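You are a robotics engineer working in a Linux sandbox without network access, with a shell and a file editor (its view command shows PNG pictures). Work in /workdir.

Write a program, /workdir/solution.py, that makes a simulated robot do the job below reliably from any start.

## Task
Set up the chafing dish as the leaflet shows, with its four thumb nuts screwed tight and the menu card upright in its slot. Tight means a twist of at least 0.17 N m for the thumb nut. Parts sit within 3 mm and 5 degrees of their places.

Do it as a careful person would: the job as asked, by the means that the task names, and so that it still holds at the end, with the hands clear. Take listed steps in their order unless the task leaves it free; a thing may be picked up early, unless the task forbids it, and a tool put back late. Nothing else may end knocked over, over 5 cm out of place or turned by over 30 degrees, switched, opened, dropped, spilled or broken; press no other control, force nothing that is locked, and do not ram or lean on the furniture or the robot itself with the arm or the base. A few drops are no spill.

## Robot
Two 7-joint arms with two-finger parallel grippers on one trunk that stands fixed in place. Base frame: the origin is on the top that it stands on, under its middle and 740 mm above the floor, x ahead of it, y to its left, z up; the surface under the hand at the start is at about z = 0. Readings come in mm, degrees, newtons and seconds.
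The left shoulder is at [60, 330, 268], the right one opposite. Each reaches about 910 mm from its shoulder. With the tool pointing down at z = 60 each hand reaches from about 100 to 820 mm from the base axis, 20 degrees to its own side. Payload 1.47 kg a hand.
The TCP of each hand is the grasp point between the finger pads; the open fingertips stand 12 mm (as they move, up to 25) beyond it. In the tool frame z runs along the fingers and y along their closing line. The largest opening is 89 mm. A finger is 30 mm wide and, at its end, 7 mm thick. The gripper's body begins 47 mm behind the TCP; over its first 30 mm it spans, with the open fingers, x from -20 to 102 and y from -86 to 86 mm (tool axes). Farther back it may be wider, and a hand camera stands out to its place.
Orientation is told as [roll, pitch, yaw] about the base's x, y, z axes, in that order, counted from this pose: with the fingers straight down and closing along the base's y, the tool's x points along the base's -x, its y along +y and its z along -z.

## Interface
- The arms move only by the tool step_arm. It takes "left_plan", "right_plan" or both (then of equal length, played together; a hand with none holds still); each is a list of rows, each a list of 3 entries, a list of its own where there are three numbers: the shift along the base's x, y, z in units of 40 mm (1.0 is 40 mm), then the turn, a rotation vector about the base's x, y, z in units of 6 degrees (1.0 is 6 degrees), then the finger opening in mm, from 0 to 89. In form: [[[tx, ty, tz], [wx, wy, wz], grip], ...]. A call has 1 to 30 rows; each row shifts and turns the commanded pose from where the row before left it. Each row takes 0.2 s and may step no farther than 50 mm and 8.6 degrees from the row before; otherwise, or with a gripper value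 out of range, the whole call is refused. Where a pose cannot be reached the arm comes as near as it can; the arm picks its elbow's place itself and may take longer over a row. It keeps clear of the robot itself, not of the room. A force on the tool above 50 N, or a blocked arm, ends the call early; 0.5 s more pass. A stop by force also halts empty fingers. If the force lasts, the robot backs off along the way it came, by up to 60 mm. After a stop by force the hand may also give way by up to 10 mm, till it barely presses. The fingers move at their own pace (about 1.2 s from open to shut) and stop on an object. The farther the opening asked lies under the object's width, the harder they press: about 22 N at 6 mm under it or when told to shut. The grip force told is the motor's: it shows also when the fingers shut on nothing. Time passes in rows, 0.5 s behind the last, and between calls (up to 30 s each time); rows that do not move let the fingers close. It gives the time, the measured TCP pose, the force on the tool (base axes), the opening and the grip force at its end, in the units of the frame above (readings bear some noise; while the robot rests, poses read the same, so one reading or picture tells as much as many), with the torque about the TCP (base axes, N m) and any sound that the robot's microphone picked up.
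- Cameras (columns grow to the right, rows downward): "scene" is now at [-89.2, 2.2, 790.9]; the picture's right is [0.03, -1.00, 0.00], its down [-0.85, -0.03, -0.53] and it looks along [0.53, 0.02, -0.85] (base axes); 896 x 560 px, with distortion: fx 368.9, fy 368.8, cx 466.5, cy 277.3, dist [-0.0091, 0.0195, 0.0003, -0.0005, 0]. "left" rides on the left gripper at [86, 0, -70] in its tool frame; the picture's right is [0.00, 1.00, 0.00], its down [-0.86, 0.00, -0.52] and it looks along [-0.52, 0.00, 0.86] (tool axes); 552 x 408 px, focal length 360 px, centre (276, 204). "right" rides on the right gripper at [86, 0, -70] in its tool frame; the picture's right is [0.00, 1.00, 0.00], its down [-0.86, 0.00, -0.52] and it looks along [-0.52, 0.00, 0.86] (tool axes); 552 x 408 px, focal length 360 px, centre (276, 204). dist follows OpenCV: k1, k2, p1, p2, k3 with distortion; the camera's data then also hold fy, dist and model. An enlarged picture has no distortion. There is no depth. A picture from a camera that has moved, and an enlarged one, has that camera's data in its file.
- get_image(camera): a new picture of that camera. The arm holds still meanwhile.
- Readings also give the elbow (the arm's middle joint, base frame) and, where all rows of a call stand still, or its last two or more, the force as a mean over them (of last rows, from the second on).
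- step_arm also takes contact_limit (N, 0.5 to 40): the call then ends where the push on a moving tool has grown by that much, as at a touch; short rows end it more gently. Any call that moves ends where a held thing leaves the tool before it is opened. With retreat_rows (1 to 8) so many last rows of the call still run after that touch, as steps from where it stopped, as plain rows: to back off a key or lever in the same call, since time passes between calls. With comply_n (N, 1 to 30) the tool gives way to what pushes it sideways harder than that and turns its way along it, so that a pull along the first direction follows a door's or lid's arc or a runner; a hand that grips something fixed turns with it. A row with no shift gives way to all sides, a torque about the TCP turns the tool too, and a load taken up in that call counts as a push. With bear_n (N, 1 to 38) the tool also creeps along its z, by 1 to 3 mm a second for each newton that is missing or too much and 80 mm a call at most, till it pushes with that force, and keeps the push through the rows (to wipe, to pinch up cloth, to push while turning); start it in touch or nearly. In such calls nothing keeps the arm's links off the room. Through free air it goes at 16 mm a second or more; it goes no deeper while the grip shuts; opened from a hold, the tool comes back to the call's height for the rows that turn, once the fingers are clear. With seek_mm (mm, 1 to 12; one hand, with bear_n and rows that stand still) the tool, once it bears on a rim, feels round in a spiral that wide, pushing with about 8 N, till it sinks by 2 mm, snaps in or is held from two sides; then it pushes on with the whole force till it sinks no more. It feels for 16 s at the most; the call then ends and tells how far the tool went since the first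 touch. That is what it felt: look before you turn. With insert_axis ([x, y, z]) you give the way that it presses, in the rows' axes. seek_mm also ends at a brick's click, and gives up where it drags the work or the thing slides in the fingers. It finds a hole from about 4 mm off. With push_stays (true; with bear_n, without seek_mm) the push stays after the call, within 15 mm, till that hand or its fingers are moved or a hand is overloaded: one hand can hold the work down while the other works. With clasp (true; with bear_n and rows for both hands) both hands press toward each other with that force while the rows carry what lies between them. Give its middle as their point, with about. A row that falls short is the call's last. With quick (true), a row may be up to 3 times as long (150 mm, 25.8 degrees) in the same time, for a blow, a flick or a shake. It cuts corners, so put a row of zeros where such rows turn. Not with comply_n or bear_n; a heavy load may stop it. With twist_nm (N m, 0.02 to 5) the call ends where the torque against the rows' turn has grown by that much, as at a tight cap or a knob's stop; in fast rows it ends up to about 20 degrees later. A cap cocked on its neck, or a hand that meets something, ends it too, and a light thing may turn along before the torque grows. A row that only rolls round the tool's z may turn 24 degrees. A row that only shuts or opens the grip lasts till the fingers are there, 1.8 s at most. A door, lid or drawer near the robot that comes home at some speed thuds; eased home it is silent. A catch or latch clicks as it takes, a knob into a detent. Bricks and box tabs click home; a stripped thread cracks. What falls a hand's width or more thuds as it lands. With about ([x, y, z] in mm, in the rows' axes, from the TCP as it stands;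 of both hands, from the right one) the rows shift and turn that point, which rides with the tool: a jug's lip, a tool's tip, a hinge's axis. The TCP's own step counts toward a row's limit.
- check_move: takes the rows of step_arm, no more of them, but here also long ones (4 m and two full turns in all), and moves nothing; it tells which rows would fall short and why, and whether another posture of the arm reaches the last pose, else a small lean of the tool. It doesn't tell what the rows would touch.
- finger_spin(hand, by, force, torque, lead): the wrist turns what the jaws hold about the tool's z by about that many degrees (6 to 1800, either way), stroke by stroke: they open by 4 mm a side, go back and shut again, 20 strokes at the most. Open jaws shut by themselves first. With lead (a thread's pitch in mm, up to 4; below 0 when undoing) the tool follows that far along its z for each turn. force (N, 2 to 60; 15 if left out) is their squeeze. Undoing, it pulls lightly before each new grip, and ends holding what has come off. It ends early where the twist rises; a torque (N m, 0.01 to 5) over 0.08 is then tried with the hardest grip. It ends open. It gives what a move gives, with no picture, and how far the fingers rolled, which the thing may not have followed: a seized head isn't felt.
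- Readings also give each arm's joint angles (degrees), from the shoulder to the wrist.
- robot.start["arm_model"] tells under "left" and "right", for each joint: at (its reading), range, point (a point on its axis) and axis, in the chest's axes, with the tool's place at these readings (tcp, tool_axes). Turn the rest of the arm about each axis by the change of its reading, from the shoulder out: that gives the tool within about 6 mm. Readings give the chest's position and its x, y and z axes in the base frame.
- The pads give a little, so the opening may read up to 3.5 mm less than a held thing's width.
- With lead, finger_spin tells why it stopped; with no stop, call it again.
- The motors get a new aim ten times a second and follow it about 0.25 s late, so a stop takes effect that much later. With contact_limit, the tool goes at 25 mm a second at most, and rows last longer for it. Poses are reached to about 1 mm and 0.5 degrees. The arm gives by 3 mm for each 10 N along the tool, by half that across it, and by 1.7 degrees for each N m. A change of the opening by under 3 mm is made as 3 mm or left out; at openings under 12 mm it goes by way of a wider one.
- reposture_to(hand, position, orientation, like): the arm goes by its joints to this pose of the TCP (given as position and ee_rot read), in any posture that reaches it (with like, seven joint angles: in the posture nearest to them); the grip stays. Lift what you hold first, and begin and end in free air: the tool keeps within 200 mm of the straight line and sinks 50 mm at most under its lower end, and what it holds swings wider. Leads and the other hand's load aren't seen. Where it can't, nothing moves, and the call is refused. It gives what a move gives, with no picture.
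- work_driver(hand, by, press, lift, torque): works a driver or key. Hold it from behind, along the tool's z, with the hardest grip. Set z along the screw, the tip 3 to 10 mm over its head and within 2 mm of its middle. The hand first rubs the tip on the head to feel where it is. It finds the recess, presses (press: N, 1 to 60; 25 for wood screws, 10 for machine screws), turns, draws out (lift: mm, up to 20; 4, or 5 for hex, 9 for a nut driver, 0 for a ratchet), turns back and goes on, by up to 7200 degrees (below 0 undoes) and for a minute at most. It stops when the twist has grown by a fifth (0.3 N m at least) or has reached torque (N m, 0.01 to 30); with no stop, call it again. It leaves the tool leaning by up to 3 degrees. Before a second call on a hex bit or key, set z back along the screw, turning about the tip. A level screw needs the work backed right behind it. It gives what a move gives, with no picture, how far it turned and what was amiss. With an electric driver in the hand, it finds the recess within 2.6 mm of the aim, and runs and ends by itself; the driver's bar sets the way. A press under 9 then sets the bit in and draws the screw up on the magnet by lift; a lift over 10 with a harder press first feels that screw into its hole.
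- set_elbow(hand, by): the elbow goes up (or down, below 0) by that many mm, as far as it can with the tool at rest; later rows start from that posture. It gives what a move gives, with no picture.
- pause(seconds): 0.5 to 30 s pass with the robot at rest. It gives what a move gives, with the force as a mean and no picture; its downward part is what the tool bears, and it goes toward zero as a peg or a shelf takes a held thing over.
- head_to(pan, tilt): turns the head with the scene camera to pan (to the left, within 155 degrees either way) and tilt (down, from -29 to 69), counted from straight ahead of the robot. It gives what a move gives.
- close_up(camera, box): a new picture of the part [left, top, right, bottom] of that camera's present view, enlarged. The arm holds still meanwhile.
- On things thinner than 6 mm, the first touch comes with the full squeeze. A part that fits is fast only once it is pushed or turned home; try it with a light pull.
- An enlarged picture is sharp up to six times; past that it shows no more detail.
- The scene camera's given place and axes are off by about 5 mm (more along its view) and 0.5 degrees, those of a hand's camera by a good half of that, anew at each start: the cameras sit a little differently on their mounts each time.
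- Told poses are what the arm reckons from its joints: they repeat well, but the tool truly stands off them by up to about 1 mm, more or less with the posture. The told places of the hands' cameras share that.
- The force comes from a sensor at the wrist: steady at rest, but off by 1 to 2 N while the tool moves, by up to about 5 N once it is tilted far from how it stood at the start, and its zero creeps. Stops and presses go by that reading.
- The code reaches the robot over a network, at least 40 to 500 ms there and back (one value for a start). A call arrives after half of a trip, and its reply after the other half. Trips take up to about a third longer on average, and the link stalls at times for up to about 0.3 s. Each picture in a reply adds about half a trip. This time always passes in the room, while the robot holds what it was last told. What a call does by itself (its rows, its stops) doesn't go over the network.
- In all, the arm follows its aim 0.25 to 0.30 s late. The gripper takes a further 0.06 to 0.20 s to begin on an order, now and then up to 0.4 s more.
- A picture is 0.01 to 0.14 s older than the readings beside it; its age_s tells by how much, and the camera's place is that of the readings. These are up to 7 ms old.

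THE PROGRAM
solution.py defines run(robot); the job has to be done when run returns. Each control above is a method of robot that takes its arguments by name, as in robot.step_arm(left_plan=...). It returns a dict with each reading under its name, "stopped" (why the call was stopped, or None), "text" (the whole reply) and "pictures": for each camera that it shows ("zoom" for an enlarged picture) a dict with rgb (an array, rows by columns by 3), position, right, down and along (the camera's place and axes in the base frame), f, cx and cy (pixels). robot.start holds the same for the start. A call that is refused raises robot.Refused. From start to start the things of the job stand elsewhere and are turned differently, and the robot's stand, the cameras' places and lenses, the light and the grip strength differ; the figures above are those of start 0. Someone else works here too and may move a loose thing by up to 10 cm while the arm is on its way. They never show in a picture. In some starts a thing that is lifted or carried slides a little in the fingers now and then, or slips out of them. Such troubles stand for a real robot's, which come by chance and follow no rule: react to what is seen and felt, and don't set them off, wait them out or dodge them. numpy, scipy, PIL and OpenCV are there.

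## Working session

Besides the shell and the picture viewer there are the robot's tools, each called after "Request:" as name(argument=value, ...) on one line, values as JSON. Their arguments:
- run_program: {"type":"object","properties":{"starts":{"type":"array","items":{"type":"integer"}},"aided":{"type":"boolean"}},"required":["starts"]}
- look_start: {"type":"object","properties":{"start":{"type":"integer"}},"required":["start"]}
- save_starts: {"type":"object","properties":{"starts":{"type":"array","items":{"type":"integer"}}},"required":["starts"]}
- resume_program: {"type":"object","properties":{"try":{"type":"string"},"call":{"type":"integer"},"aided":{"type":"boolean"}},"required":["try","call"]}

Start 0 reads:
time: 0.0
left_position: [364.9, 143.4, 330.0]
left_ee_rot: [0.0, 0.0, 0.1]
left_force: [0.0, 0.0, 0.0]
left_wrist_torque: [0.0, 0.0, 0.0]
left_finger_gap: 88.8
left_finger_force: 0.0
left_joint angles: [44.3, -24.1, -10.3, 123.2, -4.2, 80.5, -144.3]
left_elbow: [14.9, 386.8, 557.0]
right_position: [418.6, -197.4, 245.4]
right_ee_rot: [0.0, 0.0, 0.0]
right_force: [0.0, 0.0, 0.0]
right_wrist_torque: [0.0, 0.0, 0.0]
right_finger_gap: 88.8
right_finger_force: 0.2
right_joint angles: [65.9, -23.4, -40.3, 131.3, -16.1, 67.8, -145.7]
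right_elbow: [57.8, -417.0, 553.0]
chest position: [0.0, 0.1, 268.1]
chest axes: [[1.0, 0.0, 0.0], [0.0, 1.0, 0.0], [0.0, 0.0, 1.0]]
head pan, tilt: [1.7, 58.0]
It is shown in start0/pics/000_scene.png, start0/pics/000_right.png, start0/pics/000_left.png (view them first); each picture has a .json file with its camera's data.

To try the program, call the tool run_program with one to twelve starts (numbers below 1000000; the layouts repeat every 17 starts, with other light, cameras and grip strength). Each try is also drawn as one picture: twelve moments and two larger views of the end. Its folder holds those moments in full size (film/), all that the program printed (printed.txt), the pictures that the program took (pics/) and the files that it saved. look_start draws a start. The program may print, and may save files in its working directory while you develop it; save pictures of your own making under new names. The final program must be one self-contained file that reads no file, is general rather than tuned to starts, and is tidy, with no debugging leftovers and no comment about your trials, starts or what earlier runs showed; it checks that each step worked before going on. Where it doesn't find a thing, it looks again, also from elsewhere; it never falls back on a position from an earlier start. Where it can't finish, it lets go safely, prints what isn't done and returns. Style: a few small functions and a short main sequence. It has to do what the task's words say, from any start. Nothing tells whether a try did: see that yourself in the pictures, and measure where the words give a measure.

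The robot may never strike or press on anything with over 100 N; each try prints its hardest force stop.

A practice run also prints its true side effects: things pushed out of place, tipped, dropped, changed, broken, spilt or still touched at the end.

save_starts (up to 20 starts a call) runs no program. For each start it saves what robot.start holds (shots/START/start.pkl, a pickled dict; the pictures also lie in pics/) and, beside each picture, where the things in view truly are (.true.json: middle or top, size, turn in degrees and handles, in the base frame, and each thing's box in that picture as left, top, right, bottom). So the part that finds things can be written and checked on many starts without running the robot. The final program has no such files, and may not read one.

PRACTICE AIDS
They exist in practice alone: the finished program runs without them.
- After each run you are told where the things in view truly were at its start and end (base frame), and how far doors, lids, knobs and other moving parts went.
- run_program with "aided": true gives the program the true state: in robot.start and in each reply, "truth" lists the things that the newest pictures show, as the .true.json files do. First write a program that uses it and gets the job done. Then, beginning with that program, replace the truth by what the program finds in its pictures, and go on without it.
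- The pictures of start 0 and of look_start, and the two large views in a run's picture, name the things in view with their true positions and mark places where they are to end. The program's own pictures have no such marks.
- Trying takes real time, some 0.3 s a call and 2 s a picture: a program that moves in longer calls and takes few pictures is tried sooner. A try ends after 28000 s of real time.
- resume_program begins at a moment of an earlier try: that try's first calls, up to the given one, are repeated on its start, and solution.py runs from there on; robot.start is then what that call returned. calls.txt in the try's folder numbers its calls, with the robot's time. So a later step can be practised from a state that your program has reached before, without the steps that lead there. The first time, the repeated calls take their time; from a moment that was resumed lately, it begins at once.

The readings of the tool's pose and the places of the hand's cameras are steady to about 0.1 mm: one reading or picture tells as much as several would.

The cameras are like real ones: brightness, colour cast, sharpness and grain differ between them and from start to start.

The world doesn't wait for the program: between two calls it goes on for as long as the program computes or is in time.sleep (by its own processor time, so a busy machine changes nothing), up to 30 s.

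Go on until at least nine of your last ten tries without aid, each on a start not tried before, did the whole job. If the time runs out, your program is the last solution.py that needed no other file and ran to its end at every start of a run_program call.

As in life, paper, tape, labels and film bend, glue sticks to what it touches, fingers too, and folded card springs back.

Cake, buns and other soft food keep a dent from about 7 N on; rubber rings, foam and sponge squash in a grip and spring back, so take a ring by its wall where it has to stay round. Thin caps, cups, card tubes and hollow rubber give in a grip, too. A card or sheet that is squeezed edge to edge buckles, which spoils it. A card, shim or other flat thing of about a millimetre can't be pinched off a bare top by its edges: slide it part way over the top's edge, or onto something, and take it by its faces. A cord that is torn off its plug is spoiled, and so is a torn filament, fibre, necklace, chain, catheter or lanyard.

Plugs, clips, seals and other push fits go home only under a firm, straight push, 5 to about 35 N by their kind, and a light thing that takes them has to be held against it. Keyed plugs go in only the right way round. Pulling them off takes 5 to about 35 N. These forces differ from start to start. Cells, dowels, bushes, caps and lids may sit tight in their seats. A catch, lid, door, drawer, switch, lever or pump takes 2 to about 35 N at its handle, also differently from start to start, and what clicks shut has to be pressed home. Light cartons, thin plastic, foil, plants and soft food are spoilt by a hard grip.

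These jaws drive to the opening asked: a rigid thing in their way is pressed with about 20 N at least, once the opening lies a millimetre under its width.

```bash
cd /workdir; ls -laR . | head -50; cat start0/pics/*.json; nproc; free -g; python3 -c "import cv2, numpy, scipy; print(cv2.__version__, numpy.__version__, scipy.__version__)"
```

```text
.:
total 16
drwxr-xr-x  4 agent agent 4096 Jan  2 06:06 .
drwxr-xr-x 22 root  root  4096 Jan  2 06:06 ..
drwxr-xr-x  2 agent agent 4096 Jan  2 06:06 pics
drwxr-xr-x  3 agent agent 4096 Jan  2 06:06 start0

./pics:
total 8
drwxr-xr-x 2 agent agent 4096 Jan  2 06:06 .
drwxr-xr-x 4 agent agent 4096 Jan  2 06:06 ..

./start0:
total 12
drwxr-xr-x 3 agent agent 4096 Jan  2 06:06 .
drwxr-xr-x 4 agent agent 4096 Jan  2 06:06 ..
drwxr-xr-x 2 agent agent 4096 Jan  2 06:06 pics

./start0/pics:
total 1428
drwxr-xr-x 2 agent agent   4096 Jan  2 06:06 .
drwxr-xr-x 3 agent agent   4096 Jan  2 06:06 ..
-rw-r--r-- 1 agent agent    192 Jan  1  1970 000_left.json
-rw-r--r-- 1 agent agent 300121 Jan  1  1970 000_left.png
-rw-r--r-- 1 agent agent    193 Jan  1  1970 000_right.json
-rw-r--r-- 1 agent agent 379747 Jan  1  1970 000_right.png
-rw-r--r-- 1 agent agent    271 Jan  1  1970 000_scene.json
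-rw-r--r-- 1 agent agent 756854 Jan  1  1970 000_scene.png
{"position": [278.3, 143.7, 400.1], "right": [-0.0027, 1.0, 0.0009], "down": [0.8557, 0.0019, 0.5175], "along": [0.5175, 0.0021, -0.8557], "f": 360.2, "cx": 276.0, "cy": 204.0, "age_s": 0.035}{"position": [331.2, -197.3, 315.9], "right": [-0.0009, 1.0, 0.0011], "down": [0.8562, 0.0002, 0.5166], "along": [0.5166, 0.0014, -0.8562], "f": 360.2, "cx": 276.0, "cy": 204.0, "age_s": 0.043}{"position": [-89.2, 2.2, 790.9], "right": [0.0299, -0.9996, 0.0], "down": [-0.8479, -0.0254, -0.5295], "along": [0.5293, 0.0158, -0.8483], "f": 368.9, "cx": 466.5, "cy": 277.3, "fy": 368.8, "dist": [-0.0091, 0.0195, 0.0003, -0.0005, 0], "model": "radial", "age_s": 0.04}2
               total        used        free      shared  buff/cache   available
Mem:               3           0           3           0           0           3
Swap:              0           0           0
4.12.0 2.3.5 1.16.1
```

View /workdir/start0/pics/000_scene.png

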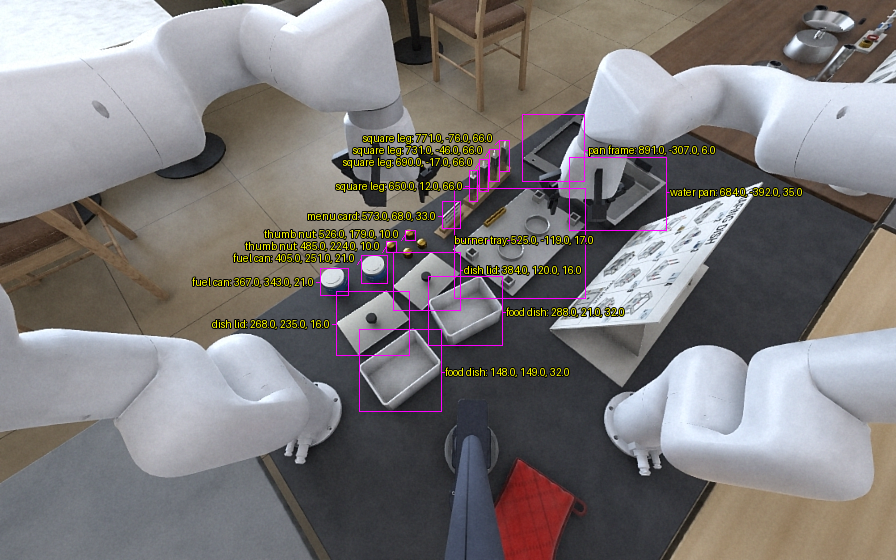

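View /workdir/start0/pics/000_right.png

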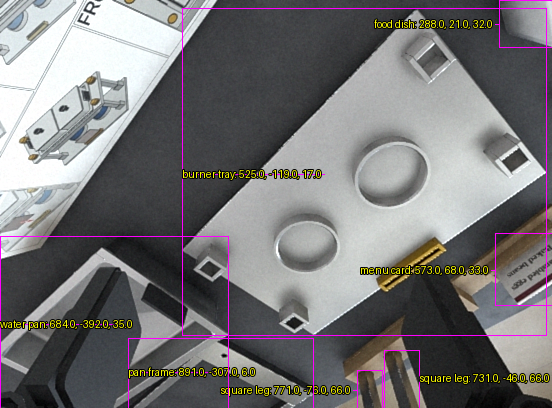

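View /workdir/start0/pics/000_left.png

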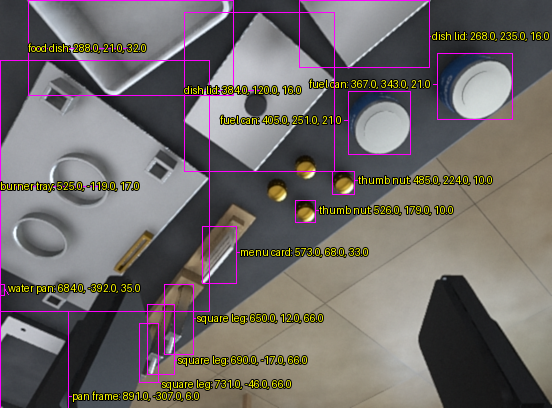

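Request:
save_starts(starts=[0,1,2,3,4,5,6,7,8,9,10,11,12,13,14,15,16])

```text
shots/0: start.pkl, pics/000_scene.true.json, pics/000_right.true.json, pics/000_left.true.json
shots/1: start.pkl, pics/000_scene.true.json, pics/000_right.true.json, pics/000_left.true.json
shots/2: start.pkl, pics/000_scene.true.json, pics/000_right.true.json, pics/000_left.true.json
shots/3: start.pkl, pics/000_scene.true.json, pics/000_right.true.json, pics/000_left.true.json
shots/4: start.pkl, pics/000_scene.true.json, pics/000_right.true.json, pics/000_left.true.json
shots/5: start.pkl, pics/000_scene.true.json, pics/000_right.true.json, pics/000_left.true.json
shots/6: start.pkl, pics/000_scene.true.json, pics/000_right.true.json, pics/000_left.true.json
shots/7: start.pkl, pics/000_scene.true.json, pics/000_right.true.json, pics/000_left.true.json
shots/8: start.pkl, pics/000_scene.true.json, pics/000_right.true.json, pics/000_left.true.json
shots/9: start.pkl, pics/000_scene.true.json, pics/000_right.true.json, pics/000_left.true.json
shots/10: start.pkl, pics/000_scene.true.json, pics/000_right.true.json, pics/000_left.true.json
shots/11: start.pkl, pics/000_scene.true.json, pics/000_right.true.json, pics/000_left.true.json
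shots/12: start.pkl, pics/000_scene.true.json, pics/000_right.true.json, pics/000_left.true.json
shots/13: start.pkl, pics/000_scene.true.json, pics/000_right.true.json, pics/000_left.true.json
shots/14: start.pkl, pics/000_scene.true.json, pics/000_right.true.json, pics/000_left.true.json
shots/15: start.pkl, pics/000_scene.true.json, pics/000_right.true.json, pics/000_left.true.json
shots/16: start.pkl, pics/000_scene.true.json, pics/000_right.true.json, pics/000_left.true.json
```

Request:
look_start(start=1)

```text
time: 0.0
left_position: [486.7, 435.9, 281.0]
left_ee_rot: [0.0, -0.1, 0.1]
left_force: [0.0, 0.0, 0.0]
left_wrist_torque: [0.0, 0.0, 0.0]
left_finger_gap: 88.7
left_finger_force: 0.1
left_joint angles: [-39.3, -8.1, 23.9, 116.3, 3.5, 71.1, 163.3]
left_elbow: [78.0, 317.0, 565.0]
right_position: [462.3, -21.2, 302.4]
right_ee_rot: [0.0, 0.0, 0.0]
right_force: [0.0, 0.0, 0.0]
right_wrist_torque: [0.0, 0.0, 0.0]
right_finger_gap: 88.7
right_finger_force: 0.0
right_joint angles: [24.9, 5.6, 13.3, 98.2, -1.3, 76.4, -141.5]
right_elbow: [127.1, -286.1, 555.0]
chest position: [0.0, -0.0, 268.2]
chest axes: [[1.0, 0.0, 0.0], [0.0, 1.0, 0.0], [0.0, 0.0, 1.0]]
head pan, tilt: [9.3, 50.0]
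pictures: runs/002_start1/pics/000_scene.png, runs/002_start1/pics/000_right.png, runs/002_start1/pics/000_left.png
```

```bash
cd /workdir; cat shots/0/pics/000_scene.true.json; echo; python3 -c "
import pickle
s=pickle.load(open('shots/0/start.pkl','rb'))
for k,v in s.items():
    if k=='pictures':
        for c,p in v.items(): print(c,{a:(b if a!='rgb' else b.shape) for a,b in p.items()})
    else: print(k,':',v)
"; ls shots/0/pics
```

```text
{"time_s": 0.0, "things": [{"name": "burner tray", "centre": [525.0, -119.0, 17.0], "size": [310.0, 202.0, 34.0], "yaw": 138.0, "tilt": 0, "foot_top_z": [0.0, 34.0], "box": [454, 188, 585, 298]}, {"name": "square leg", "centre": [771.0, -76.0, 66.0], "size": [16.0, 16.0, 121.0], "yaw": 144.0, "tilt": 0, "foot_top_z": [5.0, 126.0], "box": [499, 140, 509, 171]}, {"name": "square leg", "centre": [731.0, -46.0, 66.0], "size": [16.0, 16.0, 121.0], "yaw": 144.0, "tilt": 0, "foot_top_z": [5.0, 126.0], "box": [489, 149, 499, 181]}, {"name": "square leg", "centre": [690.0, -17.0, 66.0], "size": [16.0, 16.0, 121.0], "yaw": 144.0, "tilt": 0, "foot_top_z": [5.0, 126.0], "box": [479, 159, 488, 191]}, {"name": "square leg", "centre": [650.0, 12.0, 66.0], "size": [16.0, 16.0, 121.0], "yaw": 144.0, "tilt": 0, "foot_top_z": [5.0, 126.0], "box": [469, 170, 477, 201]}, {"name": "fuel can", "centre": [405.0, 251.0, 21.0], "size": [58.0, 58.0, 42.0], "yaw": 129.0, "tilt": 0, "foot_top_z": [0.0, 42.0], "box": [361, 255, 387, 283]}, {"name": "fuel can", "centre": [367.0, 343.0, 21.0], "size": [58.0, 58.0, 42.0], "yaw": 127.0, "tilt": 0, "foot_top_z": [0.0, 42.0], "box": [320, 268, 348, 295]}, {"name": "pan frame", "centre": [891.0, -307.0, 6.0], "size": [306.0, 178.0, 12.0], "yaw": 139.0, "tilt": 0, "foot_top_z": [0.0, 12.0], "box": [522, 114, 584,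 181]}, {"name": "water pan", "centre": [684.0, -392.0, 35.0], "size": [236.0, 166.0, 70.0], "yaw": 133.0, "tilt": 0, "foot_top_z": [0.0, 70.0], "box": [569, 157, 666, 230]}, {"name": "food dish", "centre": [288.0, 21.0, 32.0], "size": [102.0, 138.0, 64.0], "yaw": -149.0, "tilt": 0, "foot_top_z": [0.0, 64.0], "box": [428, 276, 502, 345]}, {"name": "dish lid", "centre": [384.0, 120.0, 16.0], "size": [100.0, 138.0, 31.0], "yaw": -129.0, "tilt": 0, "foot_top_z": [0.0, 31.0], "box": [393, 252, 460, 310]}, {"name": "food dish", "centre": [148.0, 149.0, 32.0], "size": [102.0, 138.0, 64.0], "yaw": -139.0, "tilt": 0, "foot_top_z": [0.0, 64.0], "box": [359, 329, 441, 411]}, {"name": "dish lid", "centre": [268.0, 235.0, 16.0], "size": [100.0, 138.0, 31.0], "yaw": -139.0, "tilt": 0, "foot_top_z": [0.0, 31.0], "box": [336, 291, 409, 355]}, {"name": "menu card", "centre": [573.0, 68.0, 33.0], "size": [70.0, 4.0, 55.0], "yaw": 144.0, "tilt": 0, "foot_top_z": [5.0, 60.0], "box": [442, 201, 460, 228]}, {"name": "thumb nut", "centre": [526.0, 179.0, 10.0], "size": [25.0, 25.0, 20.0], "yaw": 131.0, "tilt": 0, "foot_top_z": [0.0, 20.0], "box": [405, 230, 415, 240]}, {"name": "thumb nut", "centre": [485.0, 224.0, 10.0], "size": [25.0, 25.0, 20.0], "yaw": 153.0, "tilt": 0, "foot_top_z": [0.0, 20.0], "box": [386, 241, 396, 252]}]}
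stopped : None
text : time: 0.0
left_position: [364.9, 143.4, 330.0]
left_ee_rot: [0.0, 0.0, 0.1]
left_force: [0.0, 0.0, 0.0]
left_wrist_torque: [0.0, 0.0, 0.0]
left_finger_gap: 88.8
left_finger_force: 0.0
left_joint angles: [44.3, -24.1, -10.3, 123.2, -4.2, 80.5, -144.3]
left_elbow: [14.9, 386.8, 557.0]
right_position: [418.6, -197.4, 245.4]
right_ee_rot: [0.0, 0.0, 0.0]
right_force: [0.0, 0.0, 0.0]
right_wrist_torque: [0.0, 0.0, 0.0]
right_finger_gap: 88.8
right_finger_force: 0.2
right_joint angles: [65.9, -23.4, -40.3, 131.3, -16.1, 67.8, -145.7]
right_elbow: [57.8, -417.0, 553.0]
chest position: [0.0, 0.1, 268.1]
chest axes: [[1.0, 0.0, 0.0], [0.0, 1.0, 0.0], [0.0, 0.0, 1.0]]
head pan, tilt: [1.7, 58.0]
time : 0.0
left_position : [364.9, 143.4, 330.0]
left_ee_rot : [0.0, 0.0, 0.1]
left_force : [0.0, 0.0, 0.0]
left_wrist_torque : [0.0, 0.0, 0.0]
left_finger_gap : 88.8
left_finger_force : 0.0
left_joint angles : [44.3, -24.1, -10.3, 123.2, -4.2, 80.5, -144.3]
left_elbow : [14.9, 386.8, 557.0]
right_position : [418.6, -197.4, 245.4]
right_ee_rot : [0.0, 0.0, 0.0]
right_force : [0.0, 0.0, 0.0]
right_wrist_torque : [0.0, 0.0, 0.0]
right_finger_gap : 88.8
right_finger_force : 0.2
right_joint angles : [65.9, -23.4, -40.3, 131.3, -16.1, 67.8, -145.7]
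right_elbow : [57.8, -417.0, 553.0]
chest position : [0.0, 0.1, 268.1]
chest axes : [[1.0, 0.0, 0.0], [0.0, 1.0, 0.0], [0.0, 0.0, 1.0]]
head pan, tilt : [1.7, 58.0]
scene {'position': array([-89.2,   2.2, 790.9]), 'right': array([ 0.0299, -0.9996,  0.    ]), 'down': array([-0.8479, -0.0254, -0.5295]), 'along': array([ 0.5293,  0.0158, -0.8483]), 'f': 368.9, 'cx': 466.5, 'cy': 277.3, 'fy': 368.8, 'dist': array([-0.0091,  0.0195,  0.0003, -0.0005,  0.    ]), 'model': 'radial', 'age_s': 0.04, 'rgb': (560, 896, 3)}
right {'position': array([ 331.2, -197.3,  315.9]), 'right': array([-9.0e-04,  1.0e+00,  1.1e-03]), 'down': array([8.562e-01, 2.000e-04, 5.166e-01]), 'along': array([ 0.5166,  0.0014, -0.8562]), 'f': 360.2, 'cx': 276.0, 'cy': 204.0, 'age_s': 0.043, 'rgb': (408, 552, 3)}
left {'position': array([278.3, 143.7, 400.1]), 'right': array([-2.7e-03,  1.0e+00,  9.0e-04]), 'down': array([0.8557, 0.0019, 0.5175]), 'along': array([ 0.5175,  0.0021, -0.8557]), 'f': 360.2, 'cx': 276.0, 'cy': 204.0, 'age_s': 0.035, 'rgb': (408, 552, 3)}
arm_model : {'left': {'at': [44.33, -24.1, -10.27, 123.22, -4.24, 80.52, -144.28], 'range': [[-175.0, 175.0], [-116.0, 118.0], [-175.0, 175.0], [-3.0, 181.0], [-175.0, 175.0], [-95.0, 178.0], [-175.0, 175.0]], 'point': [[60.0, 330.0, 0.0], [60.0, 330.0, 0.0], [-25.6, 413.6, 267.5], [14.7, 387.3, 288.6], [302.9, 187.8, 308.7], [302.9, 187.8, 308.7], [364.8, 143.5, 211.7]], 'axis': [[0.0, 0.0, -1.0], [0.6988, 0.7154, 0.0], [0.2921, -0.2853, -0.9128], [0.5711, 0.8176, -0.0728], [-0.8018, 0.5747, 0.164], [0.5826, 0.8128, 0.0002], [-0.0006, 0.0002, 1.0]], 'slides': [False, False, False, False, False, False, False], 'tcp': [364.9, 143.4, 61.9], 'tool_axes': [[-1.0, -0.0016, -0.0006], [-0.0016, 1.0, -0.0002], [0.0006, -0.0002, -1.0]]}, 'right': {'at':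 [65.87, -23.43, -40.27, 131.34, -16.1, 67.79, -145.74], 'range': [[-175.0, 175.0], [-116.0, 118.0], [-175.0, 175.0], [-3.0, 181.0], [-175.0, 175.0], [-95.0, 178.0], [-175.0, 175.0]], 'point': [[60.0, -330.0, 0.0], [60.0, -330.0, 0.0], [12.4, -436.3, 268.9], [58.4, -416.6, 284.8], [355.8, -240.1, 224.2], [355.8, -240.1, 224.2], [418.6, -197.3, 127.1]], 'axis': [[0.0, 0.0, 1.0], [-0.9127, 0.4087, 0.0], [-0.1625, -0.3629, 0.9176], [-0.4539, 0.8532, 0.257], [0.7651, 0.521, -0.3783], [-0.5628, 0.8266, 0.0003], [-0.0005, 0.0, -1.0]], 'slides': [False, False, False, False, False, False, False], 'tcp': [418.5, -197.3, -22.7], 'tool_axes': [[-1.0, 0.0002, 0.0005], [0.0002, 1.0, 0.0], [-0.0005, 0.0, -1.0]]}}
000_left.json
000_left.png
000_left.true.json
000_right.json
000_right.png
000_right.true.json
000_scene.json
000_scene.png
000_scene.true.json
```

View /workdir/runs/002_start1/pics/000_scene.png

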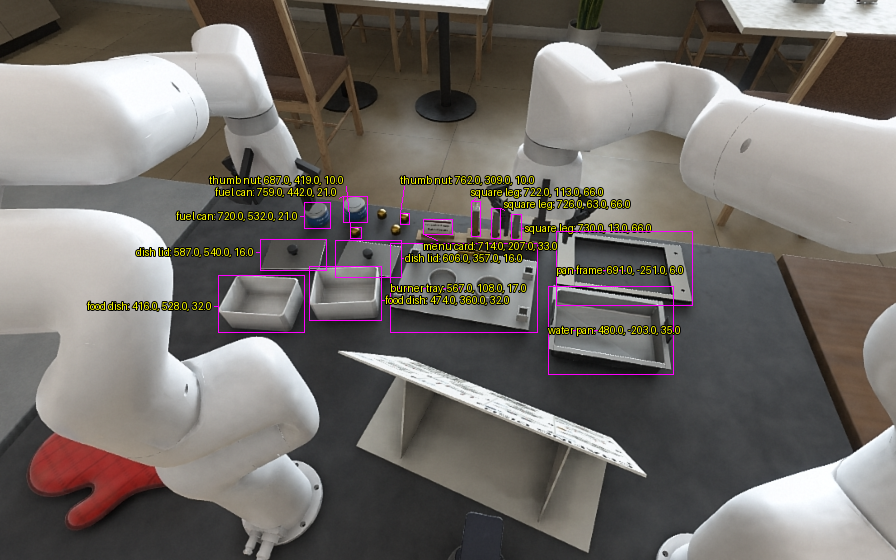

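```bash
cd /workdir; mkdir -p v; cat > mont.py <<'E'
import pickle, numpy as np, cv2
ims=[pickle.load(open(f'shots/{i}/start.pkl','rb'))['pictures']['scene']['rgb'] for i in range(17)]
for k in range(0,17,4):
    g=[cv2.putText(ims[i].copy(),str(i),(10,40),0,1.3,(255,0,0),3) if i<17 else np.zeros_like(ims[0]) for i in range(k,k+4)]
    cv2.imwrite(f'v/m{k//4}.png',np.vstack([np.hstack(g[:2]),np.hstack(g[2:])])[:,:,::-1])
E
python3 mont.py; python3 - <<'E'
import json
for i in range(17):
    d={}
    for c in ['scene','left','right']:
        for t in json.load(open(f'/workdir/shots/{i}/pics/000_{c}.true.json'))['things']:
            d[(t['name'],tuple(t['centre']))]=t
    print('--',i, '; '.join(f"{k[0][-5:]} {int(k[1][0])},{int(k[1][1])},{int(t['yaw'])}" for k,t in sorted(d.items())))
E
```

```text
-- 0  tray 525,-119,138; h lid 268,235,-139; h lid 384,120,-129;  dish 148,149,-139;  dish 288,21,-149; l can 367,343,127; l can 405,251,129;  card 573,68,144; frame 891,-307,139; e leg 650,12,144; e leg 690,-17,144; e leg 731,-46,144; e leg 771,-76,144; b nut 485,224,153; b nut 526,179,131; r pan 684,-392,133
-- 1  tray 567,108,88; h lid 587,540,-169; h lid 606,357,-180;  dish 416,528,-175;  dish 474,360,-167; l can 720,532,84; l can 759,442,99;  card 714,207,95; frame 691,-251,90; e leg 722,113,95; e leg 726,63,95; e leg 730,13,95; e leg 734,-37,95; b nut 687,419,79; b nut 762,309,80; r pan 480,-203,89
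-- 2  tray 522,-91,134; h lid 263,255,-125; h lid 371,109,-140;  dish 146,154,-145;  dish 282,28,-136; l can 378,324,136; l can 434,264,153;  card 568,99,141; frame 909,-268,134; e leg 657,22,141; e leg 707,5,141; e leg 718,-28,141; e leg 757,-60,140; b nut 487,220,125; b nut 527,177,139; r pan 695,-391,143
-- 3  tray 524,-118,132; h lid 272,240,-137; h lid 375,93,-138;  dish 144,151,-154;  dish 269,-11,-120; l can 330,352,117; l can 443,268,149;  card 549,71,141; frame 858,-268,139; e leg 623,11,141; e leg 662,-20,141; e leg 701,-52,141; e leg 739,-83,141; b nut 511,217,124; b nut 551,193,144; r pan 692,-432,134
-- 4  tray 556,-86,139; h lid 248,247,-131; h lid 386,113,-130;  dish 117,115,-96;  dish 285,22,-144; l can 337,365,148; l can 424,253,137;  card 583,102,135; frame 880,-277,135; e leg 650,35,135; e leg 685,-1,135; e leg 720,-36,135; e leg 755,-72,135; b nut 486,217,132; b nut 544,198,143; r pan 709,-426,141
-- 5  tray 543,113,91; h lid 563,560,179; h lid 601,365,173;  dish 432,527,177;  dish 470,366,-180; l can 751,449,85; l can 759,560,89;  card 729,198,91; frame 674,-273,93; e leg 730,103,91; e leg 731,53,91; e leg 732,-47,91; e leg 732,3,91; b nut 767,320,88; b nut 780,370,93; r pan 476,-209,90
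-- 6  tray 539,-94,133; h lid 224,260,-156; h lid 384,120,-141;  dish 122,78,-135;  dish 291,8,-141; l can 350,326,116; l can 421,266,160;  card 605,97,126; frame 870,-260,133; e leg 661,20,126; e leg 691,-20,126; e leg 720,-60,126; e leg 750,-101,126; b nut 511,230,117; b nut 547,185,153; r pan 695,-374,136
-- 7  tray 531,-95,136; h lid 231,222,-144; h lid 392,113,-133;  dish 114,79,-138;  dish 284,10,-138; l can 341,304,129; l can 403,254,138;  card 600,133,135; frame 874,-317,137; e leg 667,66,135; e leg 702,30,135; e leg 737,-5,135; e leg 772,-41,135; b nut 536,198,154; b nut 538,104,156; r pan 697,-437,133
-- 8  tray 566,-86,140; h lid 218,254,-151; h lid 364,99,-132;  dish 122,113,-158;  dish 284,-8,-141; l can 334,356,111; l can 402,227,135;  card 594,106,135; frame 866,-264,138; e leg 661,39,135; e leg 697,4,135; e leg 732,-32,135; e leg 767,-67,135; b nut 505,217,126; b nut 553,190,131; r pan 727,-404,134
-- 9  tray 528,-102,128; h lid 225,212,-143; h lid 388,115,-135;  dish 95,70,-138;  dish 275,17,-133; l can 298,343,174; l can 438,278,126;  card 599,127,131; frame 890,-272,138; e leg 661,55,131; e leg 694,17,131; e leg 726,-20,131; e leg 759,-58,131; b nut 487,232,157; b nut 527,188,146; r pan 714,-397,138
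-- 10  tray 573,-90,135; h lid 285,237,-141; h lid 406,105,-143;  dish 151,120,-151;  dish 298,-7,-129; l can 358,349,140; l can 432,260,133;  card 596,102,142; frame 903,-290,136; e leg 671,43,142; e leg 710,12,142; e leg 749,-19,142; e leg 788,-50,142; b nut 487,226,138; b nut 529,200,146; r pan 723,-409,135
-- 11  tray 539,-98,134; h lid 248,208,-135; h lid 374,101,-146;  dish 131,132,-151;  dish 269,-7,-131; l can 365,353,134; l can 398,247,144;  card 581,107,133; frame 887,-310,131; e leg 645,37,133; e leg 679,0,133; e leg 713,-37,133; e leg 747,-74,133; b nut 480,239,127; b nut 529,198,143; r pan 716,-428,134
-- 12  tray 530,-110,144; h lid 267,251,-133; h lid 396,126,-135;  dish 173,154,-130;  dish 272,6,-122; l can 347,340,142; l can 432,276,147;  card 595,122,136; frame 894,-260,133; e leg 663,56,136; e leg 699,21,136; e leg 735,-14,136; e leg 770,-49,136; b nut 484,213,130; b nut 538,188,155; r pan 696,-395,130
-- 13  tray 551,93,84; h lid 597,359,-171; h lid 605,551,-166;  dish 353,524,157;  dish 458,351,-175; l can 727,565,87; l can 733,433,87;  card 718,204,89; frame 675,-245,90; e leg 711,-41,89; e leg 713,9,89; e leg 714,59,89; e leg 715,109,89; b nut 756,310,96; b nut 769,371,101; r pan 467,-260,93
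-- 14  tray 537,-117,131; h lid 282,240,-126; h lid 385,97,-135;  dish 177,133,-130;  dish 317,17,-137; l can 344,365,129; l can 422,282,137;  card 591,124,128; frame 900,-285,135; e leg 650,49,128; e leg 680,10,128; e leg 711,-30,128; e leg 742,-69,128; b nut 505,233,131; b nut 523,189,137; r pan 709,-410,142
-- 15  tray 545,-101,133; h lid 251,241,-143; h lid 386,123,-143;  dish 131,147,-111;  dish 294,28,-140; l can 362,341,120; l can 427,259,123;  card 585,86,144; frame 872,-249,136; e leg 701,-1,144; e leg 742,-30,144; e leg 782,-59,144; b nut 498,200,141; b nut 507,134,103; b nut 558,186,126; r pan 717,-405,127
-- 16  tray 549,-81,140; h lid 237,267,-145; h lid 388,115,-135;  dish 122,143,-116;  dish 298,32,-131; l can 319,341,140; l can 434,281,145;  card 610,111,137; frame 903,-270,133; e leg 679,47,137; e leg 716,13,137; e leg 753,-22,137; e leg 789,-56,137; b nut 488,219,156; b nut 533,192,161; r pan 710,-404,133
```

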